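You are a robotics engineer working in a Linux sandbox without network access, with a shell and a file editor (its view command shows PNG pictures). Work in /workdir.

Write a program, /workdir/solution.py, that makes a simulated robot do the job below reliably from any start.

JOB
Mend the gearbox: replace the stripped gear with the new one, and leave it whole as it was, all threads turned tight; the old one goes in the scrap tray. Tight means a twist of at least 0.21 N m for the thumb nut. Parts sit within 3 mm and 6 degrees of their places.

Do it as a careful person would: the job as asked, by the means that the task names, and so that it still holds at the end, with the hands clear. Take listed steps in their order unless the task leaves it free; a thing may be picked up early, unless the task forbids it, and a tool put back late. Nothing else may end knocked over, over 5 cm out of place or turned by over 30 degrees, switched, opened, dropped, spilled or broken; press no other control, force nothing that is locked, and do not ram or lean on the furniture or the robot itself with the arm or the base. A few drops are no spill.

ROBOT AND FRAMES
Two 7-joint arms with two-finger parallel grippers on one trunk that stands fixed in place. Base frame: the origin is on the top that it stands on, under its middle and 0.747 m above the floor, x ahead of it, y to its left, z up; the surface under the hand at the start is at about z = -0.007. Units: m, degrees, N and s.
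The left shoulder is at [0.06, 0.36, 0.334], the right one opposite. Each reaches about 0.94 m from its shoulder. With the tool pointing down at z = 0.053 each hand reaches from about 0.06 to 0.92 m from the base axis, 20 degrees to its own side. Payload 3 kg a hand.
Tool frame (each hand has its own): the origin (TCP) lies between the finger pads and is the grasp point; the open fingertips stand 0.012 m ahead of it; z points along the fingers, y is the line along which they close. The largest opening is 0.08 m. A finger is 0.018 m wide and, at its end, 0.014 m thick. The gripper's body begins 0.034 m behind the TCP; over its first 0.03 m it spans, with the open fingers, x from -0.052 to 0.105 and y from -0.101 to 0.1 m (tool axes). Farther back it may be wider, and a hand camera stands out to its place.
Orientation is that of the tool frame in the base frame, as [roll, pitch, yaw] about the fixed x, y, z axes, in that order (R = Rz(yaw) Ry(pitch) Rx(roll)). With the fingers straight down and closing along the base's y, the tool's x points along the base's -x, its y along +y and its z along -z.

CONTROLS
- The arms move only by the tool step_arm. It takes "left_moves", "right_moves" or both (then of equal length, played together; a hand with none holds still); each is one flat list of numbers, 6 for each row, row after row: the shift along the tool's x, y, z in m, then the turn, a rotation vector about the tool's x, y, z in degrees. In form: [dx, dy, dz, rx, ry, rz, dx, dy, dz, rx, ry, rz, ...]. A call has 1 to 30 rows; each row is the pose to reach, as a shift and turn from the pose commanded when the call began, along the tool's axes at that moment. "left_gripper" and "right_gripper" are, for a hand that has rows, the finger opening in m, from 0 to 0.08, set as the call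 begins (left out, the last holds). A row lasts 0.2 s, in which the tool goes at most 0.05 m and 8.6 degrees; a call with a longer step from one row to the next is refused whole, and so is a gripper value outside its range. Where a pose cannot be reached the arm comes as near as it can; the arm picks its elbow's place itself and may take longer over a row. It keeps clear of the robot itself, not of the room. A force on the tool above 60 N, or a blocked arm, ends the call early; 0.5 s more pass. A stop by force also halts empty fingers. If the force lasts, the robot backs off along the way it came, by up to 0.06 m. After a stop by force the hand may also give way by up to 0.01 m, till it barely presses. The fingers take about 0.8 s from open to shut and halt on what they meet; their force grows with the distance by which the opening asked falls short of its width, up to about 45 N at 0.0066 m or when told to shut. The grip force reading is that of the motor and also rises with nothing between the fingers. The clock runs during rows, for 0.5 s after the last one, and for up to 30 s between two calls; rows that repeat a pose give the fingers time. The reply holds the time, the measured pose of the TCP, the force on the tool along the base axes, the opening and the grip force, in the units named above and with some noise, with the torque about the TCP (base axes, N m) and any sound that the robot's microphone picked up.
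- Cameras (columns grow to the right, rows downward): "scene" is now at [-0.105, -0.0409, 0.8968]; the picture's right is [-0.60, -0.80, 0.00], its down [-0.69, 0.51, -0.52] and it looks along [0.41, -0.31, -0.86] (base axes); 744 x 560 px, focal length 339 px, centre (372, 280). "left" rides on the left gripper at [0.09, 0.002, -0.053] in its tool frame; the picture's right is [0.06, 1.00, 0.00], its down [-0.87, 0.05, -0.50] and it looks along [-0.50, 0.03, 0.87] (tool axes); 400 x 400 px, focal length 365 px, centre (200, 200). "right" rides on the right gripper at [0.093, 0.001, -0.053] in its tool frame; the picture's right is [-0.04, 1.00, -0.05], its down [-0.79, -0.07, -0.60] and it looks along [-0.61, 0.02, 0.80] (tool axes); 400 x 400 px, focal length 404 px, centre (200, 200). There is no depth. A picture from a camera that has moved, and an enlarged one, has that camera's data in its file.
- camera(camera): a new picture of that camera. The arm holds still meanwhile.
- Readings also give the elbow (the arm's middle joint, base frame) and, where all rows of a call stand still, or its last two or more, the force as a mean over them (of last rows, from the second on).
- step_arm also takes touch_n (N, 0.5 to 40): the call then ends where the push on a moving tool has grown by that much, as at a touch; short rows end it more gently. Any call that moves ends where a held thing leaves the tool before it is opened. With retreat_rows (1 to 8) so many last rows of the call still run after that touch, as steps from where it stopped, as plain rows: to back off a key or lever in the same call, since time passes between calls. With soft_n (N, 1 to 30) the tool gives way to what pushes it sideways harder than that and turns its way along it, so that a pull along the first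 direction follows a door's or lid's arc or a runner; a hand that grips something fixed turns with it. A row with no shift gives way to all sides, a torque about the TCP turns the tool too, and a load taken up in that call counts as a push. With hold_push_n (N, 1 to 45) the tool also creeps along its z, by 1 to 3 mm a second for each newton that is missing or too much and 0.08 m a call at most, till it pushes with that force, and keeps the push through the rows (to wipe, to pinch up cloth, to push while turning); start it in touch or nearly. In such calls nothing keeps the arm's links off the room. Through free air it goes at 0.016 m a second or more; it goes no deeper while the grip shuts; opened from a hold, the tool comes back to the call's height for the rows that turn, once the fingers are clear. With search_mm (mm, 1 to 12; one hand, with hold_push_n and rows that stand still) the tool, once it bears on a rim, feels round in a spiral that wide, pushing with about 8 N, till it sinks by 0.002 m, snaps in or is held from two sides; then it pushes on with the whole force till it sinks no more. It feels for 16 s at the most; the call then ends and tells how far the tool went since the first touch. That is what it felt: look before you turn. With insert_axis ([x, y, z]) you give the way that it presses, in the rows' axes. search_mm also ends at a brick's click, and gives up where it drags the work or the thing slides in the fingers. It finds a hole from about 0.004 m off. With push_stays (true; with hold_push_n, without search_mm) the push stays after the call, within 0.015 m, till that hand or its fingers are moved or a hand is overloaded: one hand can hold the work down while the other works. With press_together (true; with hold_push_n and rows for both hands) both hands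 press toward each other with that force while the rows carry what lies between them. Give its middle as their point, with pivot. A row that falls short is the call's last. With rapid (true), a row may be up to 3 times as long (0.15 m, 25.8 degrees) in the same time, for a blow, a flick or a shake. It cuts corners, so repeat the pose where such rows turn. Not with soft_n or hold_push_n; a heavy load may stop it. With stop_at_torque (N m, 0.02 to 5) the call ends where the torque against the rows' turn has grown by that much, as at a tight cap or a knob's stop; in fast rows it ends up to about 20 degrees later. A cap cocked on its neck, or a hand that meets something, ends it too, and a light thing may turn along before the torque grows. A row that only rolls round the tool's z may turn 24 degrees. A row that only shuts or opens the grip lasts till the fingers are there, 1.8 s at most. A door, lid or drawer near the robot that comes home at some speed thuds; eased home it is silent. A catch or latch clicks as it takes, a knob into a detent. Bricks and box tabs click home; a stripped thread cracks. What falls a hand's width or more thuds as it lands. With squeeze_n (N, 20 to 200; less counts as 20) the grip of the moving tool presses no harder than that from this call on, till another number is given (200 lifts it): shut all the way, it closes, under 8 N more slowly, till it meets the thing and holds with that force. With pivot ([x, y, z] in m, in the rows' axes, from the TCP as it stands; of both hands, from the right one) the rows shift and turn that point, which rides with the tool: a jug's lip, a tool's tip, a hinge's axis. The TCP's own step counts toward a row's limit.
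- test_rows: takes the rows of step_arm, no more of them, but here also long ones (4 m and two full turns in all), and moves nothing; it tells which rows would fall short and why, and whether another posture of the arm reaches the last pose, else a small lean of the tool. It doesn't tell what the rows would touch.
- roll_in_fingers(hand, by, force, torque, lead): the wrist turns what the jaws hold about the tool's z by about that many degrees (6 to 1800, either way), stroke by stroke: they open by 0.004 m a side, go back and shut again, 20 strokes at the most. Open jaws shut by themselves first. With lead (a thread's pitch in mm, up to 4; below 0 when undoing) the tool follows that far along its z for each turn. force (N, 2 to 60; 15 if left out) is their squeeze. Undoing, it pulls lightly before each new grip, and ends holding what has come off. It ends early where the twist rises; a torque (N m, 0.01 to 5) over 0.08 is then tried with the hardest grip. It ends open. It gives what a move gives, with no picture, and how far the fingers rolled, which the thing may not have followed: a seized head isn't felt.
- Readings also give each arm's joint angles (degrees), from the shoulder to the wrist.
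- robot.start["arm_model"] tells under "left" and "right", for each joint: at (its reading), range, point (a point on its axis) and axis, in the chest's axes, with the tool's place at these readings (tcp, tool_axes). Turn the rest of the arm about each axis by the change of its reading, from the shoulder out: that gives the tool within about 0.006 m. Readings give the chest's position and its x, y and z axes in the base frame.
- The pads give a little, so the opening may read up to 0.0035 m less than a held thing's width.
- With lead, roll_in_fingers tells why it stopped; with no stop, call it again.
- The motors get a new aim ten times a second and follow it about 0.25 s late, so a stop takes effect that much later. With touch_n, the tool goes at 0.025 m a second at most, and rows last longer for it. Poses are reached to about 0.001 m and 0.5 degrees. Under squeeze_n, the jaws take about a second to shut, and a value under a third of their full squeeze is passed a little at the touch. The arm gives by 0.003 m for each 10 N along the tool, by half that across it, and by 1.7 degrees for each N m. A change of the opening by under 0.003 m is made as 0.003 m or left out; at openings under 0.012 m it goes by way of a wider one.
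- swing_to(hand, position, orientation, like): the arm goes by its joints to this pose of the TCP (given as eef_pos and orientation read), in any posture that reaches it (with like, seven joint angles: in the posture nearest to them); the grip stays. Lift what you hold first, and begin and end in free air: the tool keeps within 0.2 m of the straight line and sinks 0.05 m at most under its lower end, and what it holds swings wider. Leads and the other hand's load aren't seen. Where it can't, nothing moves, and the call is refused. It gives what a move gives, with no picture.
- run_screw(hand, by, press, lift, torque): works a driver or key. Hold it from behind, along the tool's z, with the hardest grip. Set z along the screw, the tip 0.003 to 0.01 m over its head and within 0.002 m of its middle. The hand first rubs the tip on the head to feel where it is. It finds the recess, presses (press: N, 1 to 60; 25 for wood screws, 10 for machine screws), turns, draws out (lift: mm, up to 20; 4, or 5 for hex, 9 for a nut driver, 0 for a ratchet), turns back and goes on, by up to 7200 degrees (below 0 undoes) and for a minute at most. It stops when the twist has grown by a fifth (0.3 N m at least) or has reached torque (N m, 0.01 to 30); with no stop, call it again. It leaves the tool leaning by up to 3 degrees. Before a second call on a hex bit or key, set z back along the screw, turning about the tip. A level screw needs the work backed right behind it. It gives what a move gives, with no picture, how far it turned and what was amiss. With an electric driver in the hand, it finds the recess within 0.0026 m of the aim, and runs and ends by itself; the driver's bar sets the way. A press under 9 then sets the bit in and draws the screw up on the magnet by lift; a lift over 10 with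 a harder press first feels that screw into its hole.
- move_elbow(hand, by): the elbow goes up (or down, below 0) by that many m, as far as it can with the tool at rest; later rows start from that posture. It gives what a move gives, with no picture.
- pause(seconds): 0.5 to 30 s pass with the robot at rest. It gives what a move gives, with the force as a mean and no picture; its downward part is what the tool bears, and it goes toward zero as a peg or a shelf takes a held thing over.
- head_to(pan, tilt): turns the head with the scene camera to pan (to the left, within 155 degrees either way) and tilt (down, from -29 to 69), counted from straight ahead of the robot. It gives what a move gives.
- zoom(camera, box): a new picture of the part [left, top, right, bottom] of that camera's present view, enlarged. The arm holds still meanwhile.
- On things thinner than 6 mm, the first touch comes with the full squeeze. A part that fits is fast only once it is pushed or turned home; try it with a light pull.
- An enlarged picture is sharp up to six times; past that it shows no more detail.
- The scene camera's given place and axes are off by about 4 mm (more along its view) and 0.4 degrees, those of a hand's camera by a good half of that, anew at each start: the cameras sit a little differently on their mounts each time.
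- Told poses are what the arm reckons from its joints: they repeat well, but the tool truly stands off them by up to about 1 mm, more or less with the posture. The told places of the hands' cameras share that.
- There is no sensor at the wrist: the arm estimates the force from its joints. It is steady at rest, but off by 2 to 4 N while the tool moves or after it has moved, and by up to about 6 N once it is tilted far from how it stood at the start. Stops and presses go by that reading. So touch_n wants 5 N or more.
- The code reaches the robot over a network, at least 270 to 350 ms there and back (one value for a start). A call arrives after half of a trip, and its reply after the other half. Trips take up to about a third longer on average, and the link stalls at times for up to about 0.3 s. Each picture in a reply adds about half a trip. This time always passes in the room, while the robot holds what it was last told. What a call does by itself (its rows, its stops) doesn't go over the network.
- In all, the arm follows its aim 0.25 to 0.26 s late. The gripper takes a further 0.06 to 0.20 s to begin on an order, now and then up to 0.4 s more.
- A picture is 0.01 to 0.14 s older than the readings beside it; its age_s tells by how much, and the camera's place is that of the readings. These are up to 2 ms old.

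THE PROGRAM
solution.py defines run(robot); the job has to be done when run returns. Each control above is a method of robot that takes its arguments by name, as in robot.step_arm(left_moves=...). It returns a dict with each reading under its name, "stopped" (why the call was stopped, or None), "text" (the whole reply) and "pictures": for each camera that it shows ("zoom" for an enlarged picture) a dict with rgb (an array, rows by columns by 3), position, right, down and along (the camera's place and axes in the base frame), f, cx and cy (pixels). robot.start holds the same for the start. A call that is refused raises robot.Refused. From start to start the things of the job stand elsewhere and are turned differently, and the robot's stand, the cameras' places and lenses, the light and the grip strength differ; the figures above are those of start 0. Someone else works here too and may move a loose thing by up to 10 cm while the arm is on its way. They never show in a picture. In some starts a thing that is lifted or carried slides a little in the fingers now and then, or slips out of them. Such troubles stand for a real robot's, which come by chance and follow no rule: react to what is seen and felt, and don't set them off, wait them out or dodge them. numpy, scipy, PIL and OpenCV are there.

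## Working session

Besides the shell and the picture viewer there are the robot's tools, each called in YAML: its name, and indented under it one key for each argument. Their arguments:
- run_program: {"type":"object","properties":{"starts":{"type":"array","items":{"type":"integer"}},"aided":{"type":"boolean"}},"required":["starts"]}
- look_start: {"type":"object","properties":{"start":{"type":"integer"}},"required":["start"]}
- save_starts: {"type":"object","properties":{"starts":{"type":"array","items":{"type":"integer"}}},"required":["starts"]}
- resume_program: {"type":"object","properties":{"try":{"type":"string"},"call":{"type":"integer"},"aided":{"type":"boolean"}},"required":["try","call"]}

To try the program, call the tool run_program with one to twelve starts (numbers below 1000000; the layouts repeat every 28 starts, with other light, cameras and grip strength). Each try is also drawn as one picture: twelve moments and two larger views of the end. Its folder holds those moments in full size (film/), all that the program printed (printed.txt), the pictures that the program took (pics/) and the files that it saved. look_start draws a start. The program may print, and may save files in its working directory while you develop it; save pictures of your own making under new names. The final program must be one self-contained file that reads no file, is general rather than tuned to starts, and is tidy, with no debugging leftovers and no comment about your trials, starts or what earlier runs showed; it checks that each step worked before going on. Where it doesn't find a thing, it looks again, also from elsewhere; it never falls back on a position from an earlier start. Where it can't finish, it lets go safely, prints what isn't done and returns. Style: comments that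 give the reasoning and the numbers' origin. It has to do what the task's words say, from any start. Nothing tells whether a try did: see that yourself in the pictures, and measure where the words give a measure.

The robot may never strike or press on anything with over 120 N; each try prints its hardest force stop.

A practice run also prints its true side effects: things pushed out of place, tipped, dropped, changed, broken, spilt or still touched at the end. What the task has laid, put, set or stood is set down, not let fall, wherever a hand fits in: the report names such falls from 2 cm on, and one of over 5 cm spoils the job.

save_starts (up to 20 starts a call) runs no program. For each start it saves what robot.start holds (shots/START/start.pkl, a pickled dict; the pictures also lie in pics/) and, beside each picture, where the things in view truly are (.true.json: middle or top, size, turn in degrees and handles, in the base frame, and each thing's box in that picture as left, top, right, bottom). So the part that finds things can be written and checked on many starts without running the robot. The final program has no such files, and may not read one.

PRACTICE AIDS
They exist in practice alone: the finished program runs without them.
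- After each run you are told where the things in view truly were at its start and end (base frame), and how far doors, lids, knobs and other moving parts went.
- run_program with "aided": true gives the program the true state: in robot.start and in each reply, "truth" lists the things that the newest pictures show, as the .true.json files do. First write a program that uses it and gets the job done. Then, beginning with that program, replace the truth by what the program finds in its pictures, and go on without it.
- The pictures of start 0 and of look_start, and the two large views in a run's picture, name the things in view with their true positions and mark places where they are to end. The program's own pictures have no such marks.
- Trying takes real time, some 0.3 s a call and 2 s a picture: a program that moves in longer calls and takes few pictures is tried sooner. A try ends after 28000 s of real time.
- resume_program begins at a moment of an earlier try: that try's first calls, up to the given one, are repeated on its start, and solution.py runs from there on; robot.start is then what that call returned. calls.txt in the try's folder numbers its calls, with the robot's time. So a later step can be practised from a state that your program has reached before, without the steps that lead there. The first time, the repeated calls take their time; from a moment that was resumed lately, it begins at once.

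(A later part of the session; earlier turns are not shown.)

```bash
cd /workdir && cat src/hand.py
```

```text
# ---------------------------------------------------------------- finding and handling things

def hand_points(opening):
    """Points on the hand, in the tool frame: fingers, body, camera and the wrist above."""
    fingers = [[x, side * (opening / 2 + y), z] for side in (-1, 1) for x in (-0.009, 0.009)
               for y, z in ((0, 0.012), (0.014, 0.012), (0.018, -0.008), (0.028, -0.025))]
    body = [[x, y, -0.034] for x in np.linspace(-0.052, 0.035, 7) for y in np.linspace(-0.101, 0.101, 15)]
    camera = [[x, y, z] for x, z in ((0.05, -0.034), (0.07, -0.034), (0.09, -0.034), (0.105, -0.034), (0.125, -0.07))
              for y in (-0.025, 0, 0.025)]
    return np.r_[fingers, body, camera, level(oblong(0.04, 0.101), -0.09), level(circle(0.08), -0.13)]


OPEN_HAND = hand_points(0.05)
FOOTPRINT = Shape(0.01).mark(oblong(0.095, 0.047), 0).edges[:, 0]


class Thing:
    """A thing of the job: its drawing, its outline and height, and the turn after which
    it looks the same."""

    def __init__(self, name, shape, outline, height, period):
        self.name, self.shape, self.height, self.period = name, shape, height, period
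        self.corners = np.r_[level(outline, 0), level(outline, height)]
        self.radius = length(outline).max()
        self.pose = None

    def hull(self, pose=None):
        return (pose or self.pose).to_base(self.corners)


class Part(Thing):
    """A part of the gearbox, with its seat (x, z) there. The jaws take it where it is
    `width` across, with the fingertips `foot` above its underside."""

    def __init__(self, *looks, seat, width, foot, fitted=True):
        super().__init__(*looks)
        self.seat, self.width, self.foot, self.fitted = seat, width, foot, fitted
        self.slack = 0.0  # how far a nut is up its thread
        self.flats = None  # how the flats of a nut that bears stand to the gearbox
        self.tight = False


Hold = namedtuple("Hold", "p R")  # a held part's place and axes in the tool frame


class Handler:
    """Knows where things are, and moves one hand among them."""

    TILTS = (0, 10, -10, 15, 20, -20, 25, 30, 35, 40, 45, 50, 55, 60)
    CARRY = 0.032  # over the table: clear of a part or tray that someone has moved
    SURE = 0.36  # a drawing's likeness on its thing is 0.45 or more, on anything else about 0.2

    def __init__(self, robot):
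        self.robot = robot
        readings = dict(robot.start)
        self.arms = [Arm(robot, side, readings) for side in ("right", "left")]
        self.table = Table()
        self.box = Thing("gearbox", WHOLE, oblong(0.095, 0.045), HOUSING_TOP, 360)
        self.tray = Thing("tray", TRAY, oblong(0.055, 0.055), TRAY_RIM, 90)
        self.nuts = [Part("thumb nut", NUT, circle(0.015, 0, 12), 0.016, 30,
                          seat=(x, NUT_SEAT), width=0.029, foot=0.0045) for x in (-STUD_X, STUD_X)]
        self.bridge = Part("bridge", BRIDGE, oblong(0.09, 0.013), 0.012, 360,
                           seat=(0, BRIDGE_SEAT), width=0.026, foot=0.002)
        self.old_gear, self.new_gear = [
            Part(name, GEAR, circle(0.0275, 0, 12), 0.022, TOOTH, seat=(SHAFT_X, GEAR_SEAT), width=0.02,
                 foot=0.011, fitted=fitted) for name, fitted in (("stripped gear", True), ("new gear", False))]
        self.parts = [*self.nuts, self.bridge, self.old_gear, self.new_gear]
        self.held = self.held_width = self.hold = self.hold_seen = self.squeeze = None
        self.unreached = []
        self.leeway = dict(z=0.005)  # in what a picture tells, until the camera's mount is measured

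    # ---- room to move

    def loose_things(self):
        things = [self.tray, self.box] + [part for part in self.parts if not part.fitted and part is not self.held]
        return [thing for thing in things if thing.pose]

    def heights(self, *ignored):
        """A map of the height that the hand has to stay above."""
        heights = self.table.heights(self.arms)
        for arm in self.arms:
            if arm is not self.arm:
                heights[length(self.table.cells - arm.shoulder[:2]) < 0.16] = 0.4  # its shoulder
        for thing in self.loose_things():
            if thing not in ignored:
                hulls = [thing.hull()]
                if thing is self.box:
                    hulls += [thing.pose.to_base(level(oblong(0.091, 0.015), 0.098)),
                              thing.pose.to_base(level(oblong(0.05, 0.027), 0.055))]
                for hull in hulls:
                    under = self.table.patch(hull, 0.001)
                    heights[under] = np.maximum(heights[under], hull[:, 2].max())
                if thing is self.tray:
                    floor = thing.pose.to_base(level(oblong(0.043, 0.043), TRAY_FLOOR))
                    heights[self.table.patch(floor)] = floor[0, 2]
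        return heights

    def moving_points(self, opening=None):
        points = hand_points(opening or self.arm.opening)
        if self.held:
            load = self.held.pose.size * np.r_[self.held.corners, self.held.shape.edges[::4, 0]]
            points = np.r_[points, load @ self.hold.R.T + self.hold.p]
        return points

    def overlap(self, heights, points, p, R):
        """By how much the hand would have to rise to be clear."""
        points = np.r_[points @ R.T + p, self.arm.wrist(p, R) + 0.075 * BALL]
        return np.max(heights[self.table.index(points)] - points[:, 2])

    def allows(self, heights, points, p, heading, tilt, gap=0.0):
        R = tool_axes(heading, tilt)
        return (self.arm.reaches(p, R) and self.overlap(heights, points, p, R) <= -gap
                and not any(length(p - q) < 0.05 and np.trace(R.T @ Q) > 2.95 for q, Q in self.unreached))

    def headings(self, p):
        return [self.arm.heading_for(p, roll) for roll in sorted(range(-180, 180, 15), key=abs)]

    def go(self, p, heading, tilt, grip=None):
        """Takes the hand to a stance, 2 cm over whatever is in the way. A load is thus
        carried low, and gently."""
        arm, heights = self.arm, self.heights()
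        points = self.moving_points(max(grip or 0, arm.opening))
        start = arm.stance()
        poses = arm.arc(start, (p, heading, tilt))
        if length((p - start[0])[:2]) > 0.01 or abs(wrap(heading - start[1])) + abs(tilt - start[2]) > 10:
            needed = [q[2] + self.overlap(heights, points, q, R) + 0.02 for q, R in poses]
            floors = [min(start[0][2], p[2]) if self.held else q[2] for q, _ in poses]
            levels = np.maximum(ndimage.maximum_filter1d(needed, 3), floors)
            poses = [(at(q, z), R) for (q, R), z in zip(poses, levels)] + poses[-1:]
        try:
            arm.follow(poses, grip, 0.026 if self.held else 0.045)
        except Trouble:
            self.check_grip()
            self.unreached.append(poses[-1])
            arm.ease()
            raise
        self.check_grip()
        arm.ease()
        self.check_grip()

    def rise(self, by):
        self.arm.line(self.arm.aim_p + by * UP, step=0.015)
        self.arm.resync()

    # ---- looking

    def picture(self, of_load=False):
        arm = self.arm
        reply = self.robot.camera(camera=arm.side)
        arm.readings.update(reply)
        view = View(reply["pictures"][arm.side], arm.R, arm.mount)
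        cover_fingers(view, arm)
        if self.held and not of_load:
            view.cover(self.held.hull(self.held_pose(self.hold)))
        return view

    def viewpoint(self, point, distance, heading, tilt):
        return point - tool_axes(heading, tilt) @ (self.arm.eye + distance * self.arm.gaze), heading, tilt

    def look_at(self, point, distance, headings=None, tilts=(0, 20, 35, 50)):
        """A picture of the point from the first stance that the arm can take, or None."""
        heights, points = self.heights(), self.moving_points(0.08)
        stances = (self.viewpoint(point, scale * distance, heading, tilt)
                   for scale, tilt, heading in product((1, 1.3), tilts, headings or self.headings(point)))
        for stance in islice((stance for stance in stances if self.allows(heights, points, *stance, gap=0.015)), 3):
            with suppress(OutOfReach):
                self.go(*stance, grip=None if self.held else 0.08)
                return self.picture()
        return None

    def ways_to_lie(self, thing):
        """Poses that a thing may be in after a fall or a move, the likeliest first."""
        flat = thing.pose._replace(z=self.table.z, pitch=0.0, roll=0.0)
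        yaws = {NUT: (0, 15), GEAR: np.arange(4) * TOOTH / 4, TRAY: range(0, 90, 3)}.get(thing.shape, range(-90, 90, 3))
        yield turned(flat, yaws)
        if thing in self.parts:
            for z in (flat.z, flat.z + HOUSING_TOP * self.box.pose.size):
                if z > flat.z:
                    yield turned(flat._replace(z=z), yaws)
                yield turned(flat._replace(z=z + thing.height * flat.size, roll=180), yaws)
                if thing is not self.bridge:
                    yield turned(flat._replace(z=z + 0.96 * thing.radius * flat.size, roll=90), range(0, 360, 12))

    def seek(self, thing, view, centre, reach):
        """The likeliest pose of a thing in this view, with its likeness."""
        self.table.cover_leaflets(view)
        step = max(1.8 / view.zoom(centre), thing.radius / 25)
        spots = grid(centre, reach, step)
        spots = spots[self.table.top[self.table.index(spots)]]
        for other in self.parts:
            if other is not thing and other is not self.held and other.shape is thing.shape:
                view.cover(other.hull(self.seat(other) if other.fitted else other.pose))
        if thing.shape is GEAR and (kinds := self.table.colours(view)):
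            white = share(kinds["pale"], view, spots, 0.018, self.table.z + 0.009) > 0.4
            spots = spots[white == (thing is self.new_gear)]  # the stripped one is brown
        x, y, _ = abs((level(spots, 0) - self.box.pose.p) @ self.box.pose.R).T
        on_box = (x < 0.095) & (y < 0.045) & (thing is not self.box)
        best = (0.0, thing.pose)
        for poses in self.ways_to_lie(thing):
            high = poses[0].z > self.table.z + 0.03
            free = on_box & (y > 0.02) if high else ~on_box  # on the housing, there is room only beside the works
            guesses = [pose for _, pose in search(thing.shape, poses, spots[free], step, view, 4)]
            doubt = doubts(0.004, 8, **(dict(z=0.005, pitch=12, roll=12) if high else self.leeway))
            score, pose = best_fit(thing.shape, guesses, [view], doubt, max(step, 0.002))
            if score > best[0] + 0.03:
                best = score, pose
        return best

    def refine(self, thing, view):
        """Puts a thing's pose right if the view shows it close to where it is thought to be."""
        pose, step = thing.pose, max(0.001, thing.radius / 30)
        yaws = {NUT: (0, 10, 20), GEAR: np.arange(4) * TOOTH / 4}.get(thing.shape, (-6, -3, 0, 3, 6))
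        guesses = [pose] + [guess for _, guess in search(
            thing.shape, turned(pose, yaws), grid(pose.xy, 0.015, step), step, view, 2)]
        score, pose = best_fit(thing.shape, guesses, [view], doubts(0.004, 8, **self.leeway), max(step, 0.002))
        if score > self.SURE:
            thing.pose = pose
        return score > self.SURE

    def find(self, thing):
        """Looks closely where a thing was; failing that, ever farther around."""
        near = 0.13 + 1.1 * thing.radius
        last = thing.pose
        centre = at(last.xy, self.table.z)
        view = self.look_at(last.on(0, thing.height).p, near)
        if view and self.refine(thing, view):
            return
        around = [centre + at(distance * unit(angle), 0) for distance, count in ((0.13, 5), (0.3, 9))
                  for angle in np.arange(count) * 360 / count]
        low = self.table.top & (self.table.heights(self.arms) < self.table.z + 0.1)
        for point in [centre] + [point for point in around if point[0] > 0.1 and low[self.table.index(point)]]:
            view = self.look_at(point, 0.3, tilts=(25, 35, 50, 0))
            score, pose = self.seek(thing, view, point, 0.22) if view else (0, None)
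            if score > 0.8 * self.SURE:
                thing.pose = pose
                if self.confirm(thing, view, near):
                    return
                thing.pose = last
        raise Trouble(f"the {thing.name} is nowhere to be seen")

    def confirm(self, thing, first, distance):
        """Checks a find from a second place; two views also tell its height and lean."""
        second = self.look_at(thing.pose.on(0, thing.height).p, distance)
        if second is None:
            return False
        if thing not in self.parts:
            return self.refine(thing, second)
        guesses = [twin for pose in (thing.pose, self.seek(thing, second, thing.pose.p, 0.03)[1])
                   for twin in turned(pose, (0, 180) if thing is self.bridge else (0,))]
        score, pose = best_fit(thing.shape, guesses, [first, second], doubts(0.004, 8, z=0.004, pitch=8, roll=8), 0.003)
        if pose.lean < 6:
            z = self.table.z if pose.z < self.table.z + 0.0025 else pose.z
            pose = fit(thing.shape, pose._replace(z=z, pitch=0.0, roll=0.0), [second], doubts(0.002, 5), 0.002)
        thing.pose = pose
        return score > self.SURE

    def look_round(self, *left_out):
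        """Finds the loose things anew: a falling part, or someone else, may have moved them."""
        for thing in self.loose_things():
            if thing not in left_out:
                self.find(thing)

    # ---- holding

    def seat(self, part):
        return self.box.pose.on(*part.seat)

    def grip_point(self, part, pose, tilt):
        """The TCP's place, such that the fingertips' lowest corner is at the part's `foot`."""
        tips = np.abs(unit(tilt)) @ [0.012, 0.009]
        if pose.lean < 45:
            return pose.on(0, part.foot).p + tips * UP
        middle = pose.on(0, 0.008 if part.shape is NUT else 0.0045).p
        return at(middle, max(middle[2] - 0.006, self.table.z + 0.002) + tips)

    def grip_width(self, part):
        by_rim = part.shape is GEAR and part.pose.lean >= 45
        return part.pose.size * (2 * part.radius if by_rim else part.width)

    def grasp(self, part, tilts=TILTS):
        """The least tilted stance that takes a loose part with room for the hand, or None."""
        pose = part.pose
        heights, points = self.heights(part), hand_points(self.grip_width(part) + 0.012)
        headings = self.headings(pose.p)
        if part is self.bridge:
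            headings = sorted((pose.yaw, pose.yaw + 180), key=lambda heading: abs(wrap(heading - headings[0])))
        elif pose.lean > 160:
            tilts = sorted(tilts)  # to have most of a quarter turn left for setting it right
        elif pose.lean > 12:
            headings = [bearing(pose.R[:, 2]), bearing(-pose.R[:, 2])]
        for tilt, heading in product(tilts, headings):
            stance = self.grip_point(part, pose, tilt), heading, tilt
            if self.allows(heights, points, *stance):
                return stance
        return None

    def reach_down(self, p):
        """The last few centimetres, stopping if the fingers land on something."""
        if self.arm.line(p, step=0.0035, touch_n=9):
            high = self.arm.p[2] - p[2]
            self.rise(0.002)
            if high > 0.003:
                raise Trouble("the fingers met something on the way down")

    def close_on(self, part):
        self.arm.jaws(0)
        self.squeeze = float(self.arm.reading("grasp_force"))
        if abs(self.arm.opening - self.grip_width(part)) > 0.005:
            raise Trouble(f"the jaws did not close on the {part.name}")

    def hold_of(self, pose):
        return Hold(self.arm.R.T @ (pose.p - self.arm.p), self.arm.R.T @ pose.R)

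    def held_pose(self, hold):
        return self.held.pose.moved(self.arm.p + self.arm.R @ hold.p).with_axes(self.arm.R @ hold.R)

    def take_hold(self, part):
        """Notes how a part sits in the shut jaws, which have centred it between them."""
        p, R = self.hold_of(part.pose)
        self.held, self.hold, self.held_width = part, Hold(p * [1, 0, 1], R), self.arm.opening
        pose = self.held_pose(self.hold)
        guesses = turned(pose, (0,) if part is self.bridge else np.arange(3) * part.period / 3)
        self.hold_seen = self.hold_of(best_fit(
            part.shape, guesses, [self.picture(of_load=True)], doubts(0.001, 4, z=0.001), 0.002)[1])

    def follow_slide(self, view):
        """Sees whether the part has slid in the fingers. Only the change from the last look
        counts, so that the errors of so flat a view drop out. A slide straight down is the
        likeliest change; any other has to fit clearly better."""
        shape, before = self.held.shape, self.hold_seen
        pose = self.held_pose(before)
        sunk = [pose.moved(pose.p - drop * UP) for drop in np.arange(-0.002, 0.011, 0.002)]
        tipped = [self.held_pose(Hold(turn("y", pitch) @ before.p + [x, 0, z], turn("y", pitch) @ before.R))
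                  for x, z in [(0, 0), *circle(0.004, 0, 4)] for pitch in (0, -10, 10)]
        best = likeness(shape, pose, [view])
        for guesses, doubt, margin in ((sunk, dict(z=0.003), 0.02),
                                       (tipped, doubts(0.003, 5, z=0.003, pitch=6, roll=6), 0.12)):
            score, seen = best_fit(shape, guesses, [view], doubt, 0.002)
            if score > max(best + margin, 0.8 * self.SURE):
                best, pose = score, seen
        now = self.hold_seen = self.hold_of(pose)
        self.hold = Hold(self.hold.p + now.p - before.p, now.R @ before.R.T @ self.hold.R)

    def check_grip(self):
        if self.held and (self.arm.opening < self.held_width - 0.006
                          or "left the tool" in (self.arm.readings["stopped"] or "")):
            part, self.held = self.held, None
            part.pose = part.pose.moved(at(self.arm.p, self.table.z), pitch=0.0, roll=0.0)
            raise Trouble(f"the {part.name} slipped out of the fingers")

    def level_tilt(self):
        """The hand's tilt at which the held part is level."""
        tilt = bearing([-self.hold.R[2, 2], self.hold.R[0, 2]])
        return 0.0 if abs(tilt) < 1.5 else wrap(tilt - 60) + 60

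    def stance_for(self, p, heading, tilt):
        """The stance that has the held part at p."""
        return p - tool_axes(heading, tilt) @ self.hold.p, heading, tilt

    def pick(self, part, tilts=TILTS):
        """Takes up a loose part, with a last look from just above it."""
        for _ in range(3):
            self.find(part)
            stance = self.grasp(part, tilts) or self.grasp(part)
            if stance is None:
                raise Trouble(f"there is no room to take the {part.name}")
            p, heading, tilt = stance
            self.go(p + 0.045 * UP, heading, tilt, grip=self.grip_width(part) + 0.012)
            if self.refine(part, self.picture()):
                p = self.grip_point(part, part.pose, tilt)
                self.arm.line(p + 0.025 * UP, step=0.01)
                self.reach_down(p)
                self.close_on(part)
                self.take_hold(part)
                self.rise(self.CARRY)
                return self.check_grip()
        raise Trouble(f"the {part.name} does not stay where it is seen")

    def set_down(self, p, heading, tilt, drop=0.0):
        """Lowers the held part till it bears, and lets go. False if it bore too early."""
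        self.go(p + self.CARRY * UP, heading, tilt)
        # The arm is heavy: only at a crawl does it land softly.
        heights = np.r_[np.arange(self.CARRY - 0.003, 0.008, -0.003), np.arange(0.008, 0 if drop else -0.006, -0.0014)]
        self.arm.play([(p + height * UP, self.arm.aim_R) for height in heights], touch_n=6)
        self.check_grip()
        if self.arm.p[2] > p[2] + 0.01:
            self.rise(0.02)
            self.check_grip()
            return False
        self.let_go()
        return True

    def let_go(self):
        part, pose = self.held, self.held_pose(self.hold)
        self.arm.jaws(self.held_width + 0.012)
        part.pose, self.held = pose._replace(z=self.table.z, pitch=0.0, roll=0.0), None
        self.rise(0.04)

    def park(self, taken=False):
        """Sets the held part on the nearest bare spot where an upright hand can take it again."""
        part, arm, table = self.held, self.arm, self.table
        self.follow_slide(self.picture(of_load=True))
        tilt = np.clip(self.level_tilt(), -25, 68)
        for _ in range(3):
            heights, points = self.heights(), hand_points(self.held_width + 0.03)
            room = ndimage.distance_transform_edt(table.top & ~(taken | (heights > table.z))) * table.CELL
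            spots = table.cells[::3, ::3][room[::3, ::3] > 0.04]
            cost = length(spots - arm.p[:2]) + 5 * np.maximum(0.085 - room[table.index(spots)], 0)
            for spot in spots[np.argsort(cost)]:
                stance = 0.33 < arm.radius(spot) < 0.68 and self.parking_stance(spot, tilt, heights, points, room)
                if stance:
                    break
            else:
                break
            if self.set_down(*stance):
                return
            table.bare &= length(table.cells - spot) > part.radius
        raise Trouble(f"there is no room to lay the {part.name} down")

    def parking_stance(self, spot, tilt, heights, points, room):
        load = self.moving_points()[len(points):]
        for heading in sorted(self.headings(spot), key=lambda heading: abs(wrap(heading - self.arm.stance()[1]))):
            R = tool_axes(heading, tilt)
            p = at(spot, self.table.z - (load @ R[2]).min())
            # Steeply tilted, the hand's back is down before the part is.
            drop = max(self.table.z + 0.001 - p[2] - (points @ R[2]).min(), 0) if abs(tilt) > 20 else 0.0
            if (room[self.table.index(load @ R.T + p)].min() > 0.025
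                    and abs(self.arm.roll_for(p, heading) - self.arm.mid_roll) < 110
                    and self.allows(heights, points, p + (drop + 0.003) * UP, heading, tilt)
                    and self.allows(heights, points, at(p, self.table.z + 0.014), heading, 0)):
                return p + drop * UP, heading, tilt, drop
        return None

    def pick_upright(self, part):
        """Ends with the part level in an upright hand. One that had to be taken askew, or
        lies on its edge or its back, goes by way of a free spot."""
        for _ in range(6):
            if self.held is not part:
                self.pick(part)
            if abs(self.level_tilt()) < 8 and part.pose.lean < 6:
                return
            self.park()
        raise Trouble(f"the {part.name} can't be set upright")
```

```bash
cd /workdir && sed -n 262,302p src/job.py; cat tr.sh sm.py src/dev.py src/hooks.py; ls runs | tail -14
```

```text
            p, heading, tilt = stances[0]
            self.go(p + 0.035 * UP, heading, tilt, grip=0.05)
            self.reach_down(p)
            if nut.fitted:
                self.close_on(nut)
            else:
                arm.jaws(0)
            nut.tight = False  # the gearbox's drag may turn it back
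            lift = 0.006 * UP  # of which the arm's give takes 4 mm
            arm.line(p + lift, step=0.002)
            arm.play([(q + lift, tool_axes(heading, tilt)) for q, heading, tilt in stances])
            arm.line(at(arm.aim_p, p[2]), step=0.002)
            arm.jaws(0.05)
            yaw = self.box.pose.yaw + wrap(arm.stance()[1] - heading)
            self.box.pose = self.box.pose.moved(arm.p[:2], yaw=yaw).on(-nut.seat[0], 0)
            self.rise(0.04)
            self.find(self.box)

    def make_room(self):
        self.berth = None
        self.choose_arm()
        self.measure_box()
        self.home = self.home or self.box.pose
        self.bring_in_reach()

    def bring_in_reach(self):
        if self.in_reach():
            return
        if self.held:
            raise Trouble("the gearbox is no longer where the hand can work on it")
        self.look_round(self.box)
        goal = self.work_place()
        if not goal:
            goal = not self.new_gear.fitted and self.work_place(self.new_gear)
            if not goal:
                raise Trouble("there is no place where the hand can turn the nuts")
            self.pick(self.new_gear)
            self.park(self.table.patch(np.r_[self.box.hull(), self.box.hull(goal)], 0.03))
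        self.walk(goal, self.in_reach)
        self.measure_box()
        if not self.in_reach():
#!/bin/bash
# tr.sh run from to : trace and log lines
(awk -v a=$2 -v b=$3 '$1>=a && $1<=b && $3!="camera"' runs/$1/trace.txt | sed -E "s/step_arm //; s/'(right|left)_moves'://; s/'(right|left)_gripper'/g/; s/stopped in (row [0-9]+) \([a-z]+ hand\):/\1/; s/the force on the tool changed by as much as was asked/TOUCH/; s/; the commanded pose[^]]*//; s/\.0([],])/\1/g; s/([^0-9])0\.([0-9])/\1.\2/g; s/ \[\]$//" | cut -c1-260;  awk -v a=$2 -v b=$3 '$1>=a && $1<=b' runs/$1/log.txt | cut -c1-170) | sort -s -n -k1,1 | head -${4:-40}
import sys,glob,re
for d in sorted(glob.glob('runs/%s*'%sys.argv[1])):
    L=open(d+'/log.txt').read().split('\n'); print('==',d[5:],'feel',sum('feel_for' in l for l in L),'wig',sum(' wiggle' in l for l in L),'park',sum('set_down' in l for l in L),'tw',' '.join(('.' if float(l.split()[3])<.17 else 'S' if l.split()[3]=='0.25' else 'o') if ' twist ' in l and l.split()[4]=='45' else l.split()[3][:4] if ' twist ' in l else '|' for l in L if ' twist ' in l or 'sits' in l and 'nut' in l).replace('. ','.'))
    for l in L:
        if re.search('undo_swing True|Trouble|Not done|REFUSED|Error|refine False|confirm|sits False|set_down False| None',l) and ' twist ' not in l: print('  ',l[:130].replace('PRINT ',''))
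    for l in open(d+'/trace.txt'):
        if re.search('passed its limit|blocked|crack|thud',l): print('  !',l[:12],l[l.rfind("['"):][:70].strip())
import builtins, pickle, time as _time
_f = open('log.txt', 'w')
_shots = open('shots.pkl', 'wb')
_state = {'n': 0, 'truth': [], 't': 0}
def _fmt(x):
    if isinstance(x, (float, np.floating)): return '%g' % round(x, 4 if abs(x) < 2 else 1)
    if isinstance(x, (np.ndarray, list, tuple)) and np.ndim(np.array(x, dtype=object)) > 0: return '[' + ','.join(_fmt(v) for v in x) + ']'
    return str(x)
def log(*a): builtins.print(_state['n'], 't%.0f' % _state['t'], *[_fmt(x) for x in a], file=_f, flush=True)
def T(name, near=None):
    c = [t for t in _state['truth'] if name in t['name'] and 'centre' in t]
    if not c: return None
    return c[0] if near is None else min(c, key=lambda t: np.linalg.norm(np.array(t['centre'][:len(near)]) - near))
def TS(name, near=None):
    t = T(name, near)
    return 'T(none)' if t is None else ('T(%s %s y%s t%s)' % (name, t['centre'], t.get('yaw'), t.get('tilt'))).replace(', ', ',')
class Spy:
    def __init__(s, r):
        s._r = r; s.start = r.start; s.Refused = r.Refused; s._last = dict(r.start); _state['truth'] = r.start.get('truth', [])
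        s._c = open('trace.txt', 'w')
    def __getattr__(s, name):
        def call(**k):
            try:
                r = getattr(s._r, name)(**k)
            except s.Refused as e:
                log('REFUSED', name, str(e)[:200]); raise
            _state['n'] += 1; _state['t'] = r.get('t', _state['t'])
            if 'truth' in r:
                names = {t['name'] for t in r['truth']}
                _state['truth'] = r['truth'] + [t for t in _state['truth'] if t['name'] not in names]
            s._last.update(r)
            h = 'left' if 'left_moves' in k or k.get('hand') == 'left' else 'right'
            brief = {a: ((np.round(b, 3).tolist() if isinstance(b, (float, list)) else b) if 'moves' not in a else (len(b) // 6, [round(x, 4) for x in b[-6:]])) for a, b in k.items()}
            extra = [l for l in r['text'].split('\n') if not l.startswith(('t:', 'left_', 'right_', 'left joints', 'right joints', 'chest', 'head', 'taken', 'stops so far'))]
            builtins.print(_state['n'], _state['t'], name, str(brief).replace(' ', ''), *[str(r.get(h + x, '')).replace(' ', '') for x in ('_eef_pos', '_orientation', '_ft_force', '_ft_torque', '_opening', '_grasp_force', '_joint angles')], extra, file=s._c, flush=True)
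            for c, p in r.get('pictures', {}).items():
                cam = k.get('camera', c)
                pickle.dump(dict(n=_state['n'], tag=_state.get('tag'), cam=cam, pic=p, truth=_state['truth'], p=s._last.get(cam + '_eef_pos'), o=s._last.get(cam + '_orientation'), opening=s._last.get(cam + '_opening'), readings={a: b for a, b in s._last.items() if a.startswith(('left_', 'right_'))}), _shots); _shots.flush()
            return r
        return call

def _err(thing, pose=None):
    pose = pose or thing.pose
    name = {'gearbox': 'housing', 'tray': 'scrap'}.get(thing.name, thing.name)
    t = T(name, pose.xy)
    if not t or 'foot_top_z' not in t: return '%s %s lean%.0f' % (thing.name, _fmt(list(pose[:4])), pose.lean)
    e = 1000 * (np.r_[pose.on(0, thing.height / 2).xy - t['centre'][:2], pose.z - t['foot_top_z'][0]])
    return '%s err[%.1f %.1f %.1f] yaw%.1f lean%.0f/%s' % (thing.name, *e, wrap(pose.yaw - t.get('yaw', 0), thing.period), pose.lean, t.get('tilt'))
def _hook(cls, name, after):
    f = getattr(cls, name)
    def g(self, *a, **k):
        old = _state.get('tag'); _state['tag'] = name + ' ' + str(getattr(a[0], 'name', '') if a else ''); _state['me'] = self
        try: r = f(self, *a, **k)
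        finally: _state['tag'] = old
        o = after(self, r, *a)
        if o is not None: log(name, *o)
        return r
    setattr(cls, name, g)
_bf = best_fit
def best_fit(*a):
    r = _bf(*a); _state['score'] = round(float(r[0]), 2); return r
_F = lambda s: [round(float(v), 1) for v in s.arm.reading('ft_force')]
_hook(Handler, 'find', lambda s, r, t, *a: None)
_hook(Handler, 'refine', lambda s, r, t, v: (r, _state['score'], _err(t)))
_hook(Handler, 'seek', lambda s, r, t, *a: (r[0], _err(t, r[1])))
_hook(Handler, 'confirm', lambda s, r, t, *a: (r, _state['score'], _err(t)))
def _th(s, r, p): _state['h'] = s.hold.p; return (' see_hold', _state['score'], _err(p, s.held_pose(s.hold)))
_hook(Handler, 'take_hold', _th)
_hook(Handler, 'follow_slide', lambda s, r, v: (' see_hold', np.round(1000 * (s.hold.p - _state['h']), 1), _err(s.held, s.held_pose(s.hold))))
_hook(Handler, 'set_down', lambda s, r, p, h, t, *a: (r, p, t, *a))
_hook(Mender, 'choose_arm', lambda s, r: (s.arm.side, len(s.table.leaflets), _err(s.box), _err(s.new_gear), _err(s.tray)))
_hook(Mender, 'measure_box', lambda s, r: (_err(s.box), s.box.pose.size, T('housing') and T('housing').get('size'), s.arm.mount, [n.slack for n in s.nuts]))
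_hook(Mender, 'work_place', lambda s, r, *a: (s.arm.side, len(a), r and np.array(r[:4]) - s.box.pose[:4]))
_hook(Mender, 'walk', lambda s, r, g, t: (s.off_by(s.box.pose, g),))
_hook(Mender, 'comes_up', lambda s, r: (r, round(1000 * (s.arm.p[2] - s.arm.aim_p[2]) + 3, 1), _F(s)))
_hook(Mender, 'twist', lambda s, r, n, *a: (r, a[0], TS('thumb nut', s.arm.p), T('housing') and T('housing').get('yaw')))
_hook(Mender, 'undo_swing', lambda s, r, n: (r, _state['score'], T('housing') and T('housing').get('yaw'), s.box.pose.yaw))
_hook(Mender, 'offer', lambda s, r, p, *a: (_err(p, s.held_pose(s.hold)), 'aim', np.round(1000 * (s.held_pose(s.hold).xy - s.seat(p).xy), 1), _err(s.box)))
_hook(Mender, 'feel_for_hole', lambda s, r: (s.held and s.height_over(s.held.seat[1]),))
_hook(Mender, 'wiggle', lambda s, r, *a: (s.held and s.height_over(s.held.seat[1]),))
_hook(Mender, 'height_on_seat', lambda s, r, p: ('sits', r, _state['score'], p.name, TS(p.name, s.seat(p).xy)))
_hook(Mender, 'tighten', lambda s, r, n: ('sits nut', n.flats))
_hook(Mender, 'finish', lambda s, r: [TS('thumb nut', s.seat(n).xy) for n in s.nuts] + [TS('housing')])
def print(*a):
    log('PRINT', *a)
    if not str(a[0]).startswith('Trouble'): builtins.print(str(a[0])[:60])
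026_start34
027_start34
028_start34
028_start82
028_start83
028_start84
028_start85
028_start87
028_start88
028_start89
028_start90
028_start91
028_start92
028_start93
```

```bash
cd /workdir && diff old/src_025/job.py src/job.py | grep '^<' | cut -c1-160
```

```text
<     LEAD = 0.0006  # of the studs' thread, in half a turn
<     def side_stances(self, box):
<         """How the hand would get at the new gear and the tray with the gearbox there."""
<         stances = self.new_gear.fitted or self.grasp(self.new_gear), self.tray_stance(self.TILTS)
<         for nut in [nut for nut in self.nuts if nut.pose is None]:
<             guesses = [guess for z in (0, 0.002) for guess in turned(self.seat(nut).on(0, z), (0, 10, 20))]
<             nut.pose = best_fit(NUT, guesses, views, dict(z=0.002, yaw=10), 0.002)[1]
<             nut.slack = max(nut.pose.z - self.seat(nut).z, 0)
<                 gear, tray = self.side_stances(goal)
<                 if tray and (gear or ignored):
<         # The gearbox stands loose: it is pressed down, by 3 mm of the arm's give, while the nut is broken free.
<         arm.spin(45, step=6, grip=0, z=seated + nut.slack - 0.003)
<         for _ in range(24):
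<             nut.slack = min(nut.slack + self.LEAD, end)
<                 nut.pose = nut.pose.moved(arm.p + (self.seat(nut).z - seated) * UP)
<             slack = self.height_over(NUT_SEAT)
<                 nut.fitted, nut.slack, self.held = True, slack, None
<     def twist(self, nut, angle, press=0.0035):
<         """Turns a nut on by a few degrees and tells the twist that it took. The hand aims low
<         by `press`, to hold the gearbox down. The torque reading drifts, so it counts against
<         the reading after letting go."""
<         arm.play([(p, R)] + [(p - press * UP, turn("z", -angle * share) @ R) for share in (0, 0.5, 1)], grip=0)
<         held = abs(arm.opening - self.grip_width(nut)) < 0.005 and arm.p[2] > p[2] - 0.003
<         arm.jaws(self.grip_width(nut) + 0.01)
<         twist = strained - arm.reading("ft_torque")[2]
<         return twist if held else 0.0
<     def run_down(self, nut):
<         """Turns a nut down its thread till it bears on the bridge."""
<         while nut.slack > 0.003:
<             nut.slack -= self.LEAD
<         # The rest goes slowly, pressing the gearbox down so that it doesn't turn along.
<         for stroke in range(20):
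<             nut.slack = max(nut.slack - self.LEAD, 0)
<             z = seated + nut.slack
<             stopped = arm.spin(self.roll_to(arm.mid_roll - 80), step=6, grip=0, z=z - 0.0035, stop_at_torque=0.3)
<             # The drift alone may stop a stroke, and pads that slip may pass a tight nut over.
<             doubtful = stopped or stroke > 8
<             if doubtful:
<                 arm.spin(0, grip=self.grip_width(nut) + 0.01, z=z)
<                 if all(self.twist(nut, 3) > 0.13 for _ in range(2)):  # a running nut takes 0.04 N m
<                     nut.slack = 0.0
<                     return self.leave_nut(nut)
<             self.wind_back(nut, 90, z)
<             if doubtful:
<                 self.find_flats(nut)
<         if not nut.fitted:
<         self.run_down(nut)
<             twists.append(self.twist(nut, 2.5, press=0.0035 + 0.0005 * len(twists)))
<         nut.tight = excess >= 0.4 or np.mean(twists[-4:]) > self.TIGHT + 0.05
<         heights[self.table.patch(self.tray.pose.to_base(level(oblong(0.043, 0.043), 0)))] = floor.z
```

```bash
cd /workdir && python3 sm.py 028 | cut -c1-200 | awk '/^==/{n=0} {n++; if(n<=9) print}' | head -110
```

```text
== 028_start34 feel 0 wig 0 park 11 tw |
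   15 t30 work_place left 0 None
   54 t115 work_place left 0 None
   202 t437 Trouble in taking the second nut off: the left arm was stopped in row 7 (left hand): the force on the tool passed i
   212 t453 refine False 0.06 gearbox err[-62.5 116.6 0.2] yaw-37.5 lean0/0
   216 t462 confirm True 0.58 gearbox err[0.5 0.1 0.2] yaw-0.2 lean0/0
   229 t482 refine False 0.13 new gear err[-68.4 14.8 0.2] yaw1.0 lean0/0
   233 t489 confirm False 0.19 new gear err[-92.3 52.7 59.1] yaw2.5 lean93/0
   237 t496 confirm True 0.78 new gear err[1.0 -0.1 0.2] yaw0.2 lean0/0
== 028_start82 feel 1 wig 0 park 7 tw .S 0.02 ......S 0.19 0.25 |
   50 t98 Trouble in making room to work: the views of the gearbox don't agree
   81 t161 Trouble in making room to work: the views of the gearbox don't agree
   113 t226 Trouble in making room to work: the views of the gearbox don't agree
   314 t664 refine False 0.09 new gear err[-30.8 50.3 0.2] yaw0.9 lean0/0
   316 t667 refine False 0.08 new gear err[-30.8 50.3 0.2] yaw0.9 lean0/0
   320 t674 confirm True 0.84 new gear err[0.9 0.6 0.2] yaw0.6 lean0/0
   500 t1022 Trouble in putting the second nut on: the thumb nut slipped out of the fingers
   512 t1042 refine False 0.1 thumb nut err[-1.6 43.3 0.2] yaw5.7 lean0/180
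== 028_start83 feel 1 wig 0 park 5 tw o ...o -0.1 ....S 0.45 0.17 S 0.26 0.13 | ......S 0.03 ..S 0.28 0.25 | -0.0 0.2 0.26 0.07 0.49 0.47 | 0.39 0.33 0.14 0.29 0.4 | 0.45 0.14 0.17 0 0.36 0.26 0.33 0.
   256 t549 refine False 0.09 new gear err[24.9 -58.1 -0.3] yaw-6.2 lean0/0
   258 t552 refine False 0.07 new gear err[39.9 -91.1 -0.3] yaw2.7 lean0/0
   262 t558 confirm True 0.71 new gear err[0.5 0.5 -0.3] yaw0.2 lean0/0
   262 t558 Trouble in fitting the new gear: there is no room to take the new gear
   287 t613 Trouble in fitting the new gear: there is no room to take the new gear
   504 t1028 undo_swing True 0.78 -90 270.5
   652 t1318 undo_swing True 0.58 -94 266.9
   675 t1354 undo_swing True 0.6 -95 265.9
== 028_start84 feel 2 wig 0 park 5 tw ...S 0.03 .....S 0.37 0.46 | ....S 0 ....S 0.32 0.41 | 0 0 0 0 0 0 0 0 S 0.46 0.53 0.52 0 0 0 0 0 0 0 S 0.56 0.56 0.44 0.37 0.44 | 0.42 0 0 0 0 0 0 0 S 0.63 0 ...
   585 t1206 Trouble in tightening the nuts: the thumb nut does not get tight
   655 t1332 Trouble in tightening the nuts: the thumb nut does not get tight
   780 t1561 Trouble in tightening the nuts: the thumb nut does not get tight
   1170 t2191 Trouble in tightening the nuts: the thumb nut does not come down
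   1557 t2791 Trouble in tightening the nuts: the thumb nut does not come down
   1920 t3357 Trouble in tightening the nuts: the thumb nut does not come down
   1954 t3430 Not done: tightening the nuts; leaving the gearbox in its place, with its nuts tight
  ! 1067 2030.5  ['stopped in row 1 (right hand): the force on the tool passed its limi
== 028_start85 feel 2 wig 0 park 4 tw ........S 0.36 0.4 | ..........S 0.2 0.36 | 0.41 0.49 | 0.38 0.43 0.55 | 0.46 0.36 | 0 0 0 0 0 0 0 0 S 0.55 0.67 0.58 0.55 | 0.49 0.3 0 0 0 0 0 0 S 0.5 0.72 0.52 
   173 t381 Trouble in taking the first nut off: the thumb nut slipped out of the fingers
   186 t407 refine False 0.18 thumb nut err[4.2 -58.0 0.5] yaw13.1 lean0/0
   190 t417 confirm True 0.68 thumb nut err[-0.0 -0.2 0.5] yaw-0.1 lean0/0
   692 t1432 Trouble in leaving the gearbox in its place, with its nuts tight: the thumb nut does not get tight
   793 t1626 Trouble in leaving the gearbox in its place, with its nuts tight: the gearbox has turned along with a nut
   860 t1749 Trouble in leaving the gearbox in its place, with its nuts tight: the thumb nut does not get tight
   1010 t2046 Trouble in leaving the gearbox in its place, with its nuts tight: the gearbox has turned along with a nut
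   1074 t2165 Trouble in leaving the gearbox in its place, with its nuts tight: the thumb nut does not get tight
== 028_start87 feel 2 wig 0 park 6 tw ..........S 0.11 S 0.3 0.43 | ..........S 0.41 0.48 | 0.22 0.38 0.43 S 0.31 0.32 0.13 0.15 0.23 0.29 0.12 0.27 0.2 0.3 S 0.2 0.31 0.48 0.2 0.24 0.24 0.2 0.33 S 0.
   560 t1135 undo_swing True 0.74 -92 273
   563 t1138 Trouble in tightening the nuts: the thumb nut does not get tight
   596 t1195 undo_swing True 0.44 -99 267.6
   628 t1249 undo_swing True 0.68 -112 261.1
   631 t1255 refine False 0.18 gearbox err[16.3 -8.8 -0.1] yaw13.1 lean0/0
   635 t1270 confirm True 0.57 gearbox err[1.2 -0.8 -0.1] yaw-0.2 lean0/0
   635 t1270 Trouble in tightening the nuts: the thumb nut does not get tight
   733 t1448 undo_swing True 0.47 -105 266.3
== 028_start88 feel 1 wig 0 park 5 tw ..S 0.01 S 0.03 ............S 0.41 0.35 | S -0.0 ..............S 0.18 0.06 S 0.48 0.33 | 0.24 0.45 0.45 | 0.68 |
== 028_start89 feel 0 wig 0 park 3 tw 
   223 t470 Trouble in putting the stripped gear in the tray: there is no room to take the stripped gear
   254 t529 Trouble in putting the stripped gear in the tray: there is no room to take the stripped gear
   285 t589 Trouble in putting the stripped gear in the tray: there is no room to take the stripped gear
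   348 t709 Trouble in putting the stripped gear in the tray: there is no room to take the stripped gear
   380 t769 Trouble in putting the stripped gear in the tray: there is no room to take the stripped gear
   411 t829 Trouble in putting the stripped gear in the tray: there is no room to take the stripped gear
   428 t862 Not done: putting the stripped gear in the tray; fitting the new gear; fitting the bridge; putting the first nut on
== 028_start90 feel 0 wig 0 park 6 tw ...S 0.13 ..S 0.19 0.16 S 0.11 S 0.21 0.08 .o .....................................................................| ..S -0.0 S -0.0 .....S 0.13 S 0.09 ......o 0 
   15 t32 work_place left 0 None
   46 t97 work_place left 0 None
   50 t102 refine False 0.15 new gear err[59.9 7.7 -0.1] yaw0.7 lean0/0
   52 t104 refine False 0.14 new gear err[59.9 7.7 -0.1] yaw0.7 lean0/0
   56 t111 confirm True 0.78 new gear err[-0.4 -0.1 -0.1] yaw0.4 lean0/0
   158 t330 Trouble in taking the first nut off: the thumb nut slipped out of the fingers
   708 t1320 Trouble in putting the first nut on: the thumb nut does not come down
   714 t1329 refine False 0.12 gearbox err[15.9 -38.2 0.7] yaw-16.3 lean0/0
== 028_start91 feel 1 wig 0 park 5 tw ...........S 0.22 0.34 | ..........S 0.27 0.38 | 0.41 0.38 0.45 | 0.34 0.53 | 0.6 0.67 |
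   206 t453 Trouble in taking the second nut off: the thumb nut slipped out of the fingers
   621 t1248 Trouble in leaving the gearbox in its place, with its nuts tight: the hand has no room to tighten the thumb nut
   633 t1267 Trouble in leaving the gearbox in its place, with its nuts tight: the hand has no room to tighten the thumb nut
   644 t1284 Trouble in leaving the gearbox in its place, with its nuts tight: the hand has no room to tighten the thumb nut
   689 t1371 Trouble in leaving the gearbox in its place, with its nuts tight: the hand has no room to tighten the thumb nut
   702 t1392 Trouble in leaving the gearbox in its place, with its nuts tight: the hand has no room to tighten the thumb nut
   714 t1411 Trouble in leaving the gearbox in its place, with its nuts tight: the hand has no room to tighten the thumb nut
   720 t1420 Not done: leaving the gearbox in its place, with its nuts tight
== 028_start92 feel 1 wig 0 park 5 tw ..............S 0.21 0.32 | .............S 0.25 0.31 | 0.3 0.44 0.5 | 0.47 0 0 0 0 0 0 0 S -0.0 S 0.4 0.47 0.55 0.7 | 0.44 0.5 | 0.5 0 0 0 0 0 0 0 0.58 0.54 | S 0
   652 t1397 undo_swing True 0.58 -86 276
   655 t1402 Trouble in tightening the nuts: the thumb nut does not get tight
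   783 t1631 refine False 0.13 gearbox err[-19.8 2.0 1.2] yaw17.7 lean0/0
   787 t1638 confirm True 0.74 gearbox err[-0.8 0.0 1.2] yaw0.1 lean0/0
   787 t1638 Trouble in leaving the gearbox in its place, with its nuts tight: the thumb nut does not get tight
   935 t1914 Trouble in leaving the gearbox in its place, with its nuts tight: the gearbox has turned along with a nut
  ! 427 943.0 st ['stopped in row 5 (right hand): the force on the tool passed its limi
  ! 680 1445.9 s ['stopped in row 5 (right hand): the force on the tool passed its limi
== 028_start93 feel 0 wig 0 park 0 tw 
   96 t208 Trouble in taking the first nut off: the thumb nut slipped out of the fingers
   110 t235 refine False 0.12 thumb nut err[-52.1 47.0 -35.8] yaw14.2 lean0/180
   115 t248 confirm True 0.51 thumb nut err[-35.8 55.5 -33.7] yaw12.3 lean87/0
   118 t259 refine False 0.21 thumb nut err[-35.8 55.5 -33.7] yaw12.3 lean87/0
   120 t266 refine False 0.22 thumb nut err[-35.8 55.5 -33.7] yaw12.3 lean87/0
   124 t275 confirm False 0.26 thumb nut err[-81.6 -25.6 -21.6] yaw6.4 lean89/180
   129 t286 confirm True 0.54 thumb nut err[-0.2 0.5 -3.8] yaw0.6 lean0/180
   129 t286 Trouble in taking the first nut off: there is no room to take the thumb nut
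```

```bash
cd /workdir && python3 sm.py 025 | cut -c1-200 | awk '/^==/{n=0} {n++; if(n<=5) print}' | head -60; ls runs/028_start90; cat runs/028_start88/printed.txt | head
```

```text
== 025_start25 feel 0 wig 0 park 5 tw 0.03 0.5 0.63 | 0.32 0.3 | 0.7 | 0.34 0.48 | 0.49 0.58 | 0.5 0.65 |
   345 t741 Trouble in putting the first nut on: the thumb nut slipped out of the fingers
== 025_start34 feel 1 wig 0 park 5 tw 0.26 0.16 | 0.3 0.22 | 0.13 0.24 0.23 0.2 0.24 0.37 0.25 0.29 | 0.13 0.2 0.14 0.35 0.19 0.25 0.3 0.26 0.27 0.14 0.24 0.31 0.12 0.29 0.26 0.14 0.18 0.25 0.16 0.21 
   15 t31 work_place left 0 None
   54 t118 work_place left 0 None
   462 t1046 refine False 0.16 gearbox err[-15.1 13.8 -0.2] yaw14.7 lean0/0
   466 t1055 confirm True 0.58 gearbox err[1.7 -0.5 -0.2] yaw-0.2 lean0/0
== 025_start57 feel 1 wig 0 park 4 tw 0.27 0.24 | 0.04 0.29 0.31 | 0.28 0.47 0.53 | 0.25 0.27 0.3 0.6 | 0.2 0.38 0.41 0.41 | 0.61 |
== 025_start66 feel 2 wig 0 park 5 tw 0.44 0.33 | 0.1 0.33 0.38 | 0.45 0.38 | 0.37 0.47 | 0.5 0.5 | 0.49 0.44 |
   394 t834 Trouble in putting the second nut on: the thumb nut slipped out of the fingers
== 025_start70 feel 2 wig 0 park 6 tw 0.04 0.13 0.27 0.47 | 0.03 0.29 0.25 | 0.63 | 0.35 0.57 | 0.67 | 0.56 0.53 |
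== 025_start71 feel 1 wig 0 park 4 tw 0.38 0.47 | 0.24 0.24 | 0.39 0.5 | 0.49 0.46 | 0.57 0.85 | 0.47 0.56 |
   147 t315 Trouble in taking the first nut off: the thumb nut slipped out of the fingers
   160 t342 refine False 0.08 thumb nut err[34.2 -41.4 0.5] yaw-0.5 lean0/180
   165 t355 confirm True 0.69 thumb nut err[-0.6 -1.0 0.5] yaw0.4 lean0/180
== 025_start78 feel 1 wig 0 park 5 tw 0.27 0.25 | 0.18 0.38 | 0.3 0.47 0.48 | 0.33 0.35 0.51 | 0.51 0.54 | 0.45 0.46 |
== 025_start81 feel 1 wig 0 park 5 tw -0.0 0.03 0.07 0.43 0.38 | 0.02 0.09 0.52 0.46 | 0.48 0.43 | 0.63 | 0.46 0.79 | 0.58 0.55 |
   24 t52 refine False 0.32 gearbox err[1.1 -7.7 -4.0] yaw-0.0 lean0/0
   28 t60 confirm True 0.43 gearbox err[-1.2 9.6 8.1] yaw-0.2 lean0/0
  ! 261 568.8 st ['stopped in row 16 (right hand): the force on the tool passed its lim
== 025_start83 feel 0 wig 0 park 5 tw 0.24 0.39 | | |
   214 t473 refine False 0.13 gearbox err[30.0 5.0 0.0] yaw-25.3 lean0/0
   219 t485 confirm True 0.66 gearbox err[-0.5 -0.6 0.0] yaw-0.0 lean0/0
   435 t942 refine False 0.1 gearbox err[-20.8 -135.6 0.1] yaw-146.7 lean0/0
   439 t951 confirm True 0.45 gearbox err[0.6 -0.7 0.1] yaw179.6 lean0/0
== 025_start86 feel 0 wig 0 park 4 tw 0.6 0.59 | 0.29 0.51 | 0.57 0.8 | 0.56 0.55 | 0.77 | 0.49 0.63 |
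   253 t559 refine False 0.16 bridge err[-44.7 75.1 -0.6] yaw0.2 lean0/0
   255 t563 refine False 0.16 bridge err[-44.7 75.1 -0.6] yaw0.2 lean0/0
   259 t572 confirm True 0.77 bridge err[-0.4 -0.6 -0.6] yaw0.2 lean0/0
== 025_start90 feel 0 wig 0 park 2 tw 
   15 t32 work_place left 0 None
   46 t98 work_place left 0 None
   199 t434 Trouble in taking the second nut off: the thumb nut slipped out of the fingers
   211 t454 refine False 0.24 thumb nut err[-25.2 12.5 0.5] yaw-2.5 lean0/0
== 025_start97 feel 0 wig 0 park 6 tw 0.37 0.11 0.42 0.36 | 0.31 0.53 | 0.21 0.4 0.32 0.81 | 0.57 0.21 0.6 | 0.78 | 0.58 0.62 |
   60 t138 work_place right 0 None
calls.txt
film
film.png
log.txt
pics
printed.txt
shots.pkl
solution.py
trace.txt
The gearbox is mended.
```

```bash
cd /workdir && cat e10.py | head -60; grep -n 'twist' runs/028_start90/log.txt | head -24 | cut -c1-130; cat runs/028_start90/trace.txt | grep -n 'passed its' | head -3 | cut -c1-50
```

```text
def run(robot):
    robot.start=dict(robot.start,pictures={h:robot.camera(camera=h)['pictures'][h] for h in('left','right')})
    M=Mender(robot); arm=M.arms[1]; p=arm.p.copy()
    def yaw(): return T('housing')['yaw']
    def nut(): return T('thumb nut',arm.p)
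    def ang():
        a=[np.array(t['centre'][:2]) for t in _state['truth'] if 'thumb nut' in t['name']]; a.sort(key=lambda q:length(q-arm.p[:2])); return bearing(a[1]-a[0])
    for press,lean,side in ((.0035,0,0),(.010,0,0),(.0035,2.5,0),(0,0,0),(.0035,0,0.003),(.0035,5,0)):
        for i in range(4):
            R=arm.aim_R; d=unit(ang()); a0=ang(); n0=nut()['yaw']-yaw()
            p=at(nut()['centre'],p[2])
            L=Rotation.from_rotvec(np.array([-d[1],d[0],0])*lean,degrees=True).as_matrix()
            arm.play([(p,R)])
            arm.play([(p,R)]+[(p-press*UP+s*side*np.array([d[1],-d[0],0]),L@turn('z',-5*s)@R) for s in (0,.33,.66,1)],grip=0)
            t=arm.reading('ft_torque'); f=arm.reading('ft_force'); q=arm.p
            arm.jaws(.038)
            log(press,lean,side,'tq',t-arm.reading('ft_torque'),'F',f-arm.reading('ft_force'),'dp',np.round(1000*(q-p),1),'box',ang()-a0,'nut',n0,nut()['yaw']-yaw())
            arm.line(p,turn('z',-4)@R)
89:355 t727 twist 0 45 T(thumb nut [0.337,0.158,0.08] y-14.0 t0) -116
91:359 t735 twist 0.02 45 T(thumb nut [0.337,0.158,0.08] y-59.0 t0) -116
93:363 t745 twist 0.05 45 T(thumb nut [0.337,0.158,0.08] y-103.0 t0) -116
95:367 t753 twist 0.25 45 T(thumb nut [0.337,0.158,0.08] y-134.0 t0) -116
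96:370 t758 twist 0.13 3 T(thumb nut [0.337,0.158,0.08] y-137.0 t0) -116
98:377 t770 twist -0.06 45 T(thumb nut [0.337,0.158,0.08] y178.0 t0) -116
100:381 t778 twist 0.14 45 T(thumb nut [0.337,0.158,0.08] y133.0 t0) -116
102:385 t785 twist 0.25 45 T(thumb nut [0.337,0.161,0.08] y107.0 t0) -116
103:388 t791 twist 0.19 3 T(thumb nut [0.336,0.162,0.08] y106.0 t0) -115
104:391 t797 twist 0.16 3 T(thumb nut [0.337,0.162,0.079] y102.0 t0) -116
106:395 t805 twist 0.25 45 T(thumb nut [0.339,0.162,0.079] y84.0 t0) -116
107:398 t811 twist 0.11 3 T(thumb nut [0.338,0.163,0.079] y81.0 t0) -116
109:402 t818 twist 0.25 45 T(thumb nut [0.34,0.163,0.079] y71.0 t0) -116
110:405 t824 twist 0.21 3 T(thumb nut [0.34,0.164,0.079] y71.0 t0) -116
111:408 t830 twist 0.08 3 T(thumb nut [0.341,0.164,0.079] y68.0 t0) -117
113:412 t839 twist 0 45 T(thumb nut [0.344,0.163,0.079] y32.0 t0) -118
115:420 t854 twist 0.17 45 T(thumb nut [0.345,0.16,0.08] y149.0 t0) -118
117:424 t860 twist -0.02 45 T(thumb nut [0.346,0.159,0.08] y148.0 t0) -119
119:428 t866 twist -0.04 45 T(thumb nut [0.346,0.158,0.08] y144.0 t0) -119
121:432 t872 twist -0.1 45 T(thumb nut [0.346,0.158,0.08] y142.0 t0) -119
123:436 t880 twist -0.05 45 T(thumb nut [0.346,0.157,0.08] y128.0 t0) -119
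125:440 t888 twist -0.02 45 T(thumb nut [0.343,0.154,0.079] y100.0 t0) -118
127:444 t895 twist -0.11 45 T(thumb nut [0.342,0.153,0.079] y91.0 t0) -118
129:448 t902 twist 0.03 45 T(thumb nut [0.34,0.152,0.079] y70.0 t0) -118
418:418 851.0 step_arm {'left_moves':(13,[0.0001,-
422:422 856.8 step_arm {'left_moves':(13,[0.0002,-
426:426 862.8 step_arm {'left_moves':(13,[0.0003,-
```

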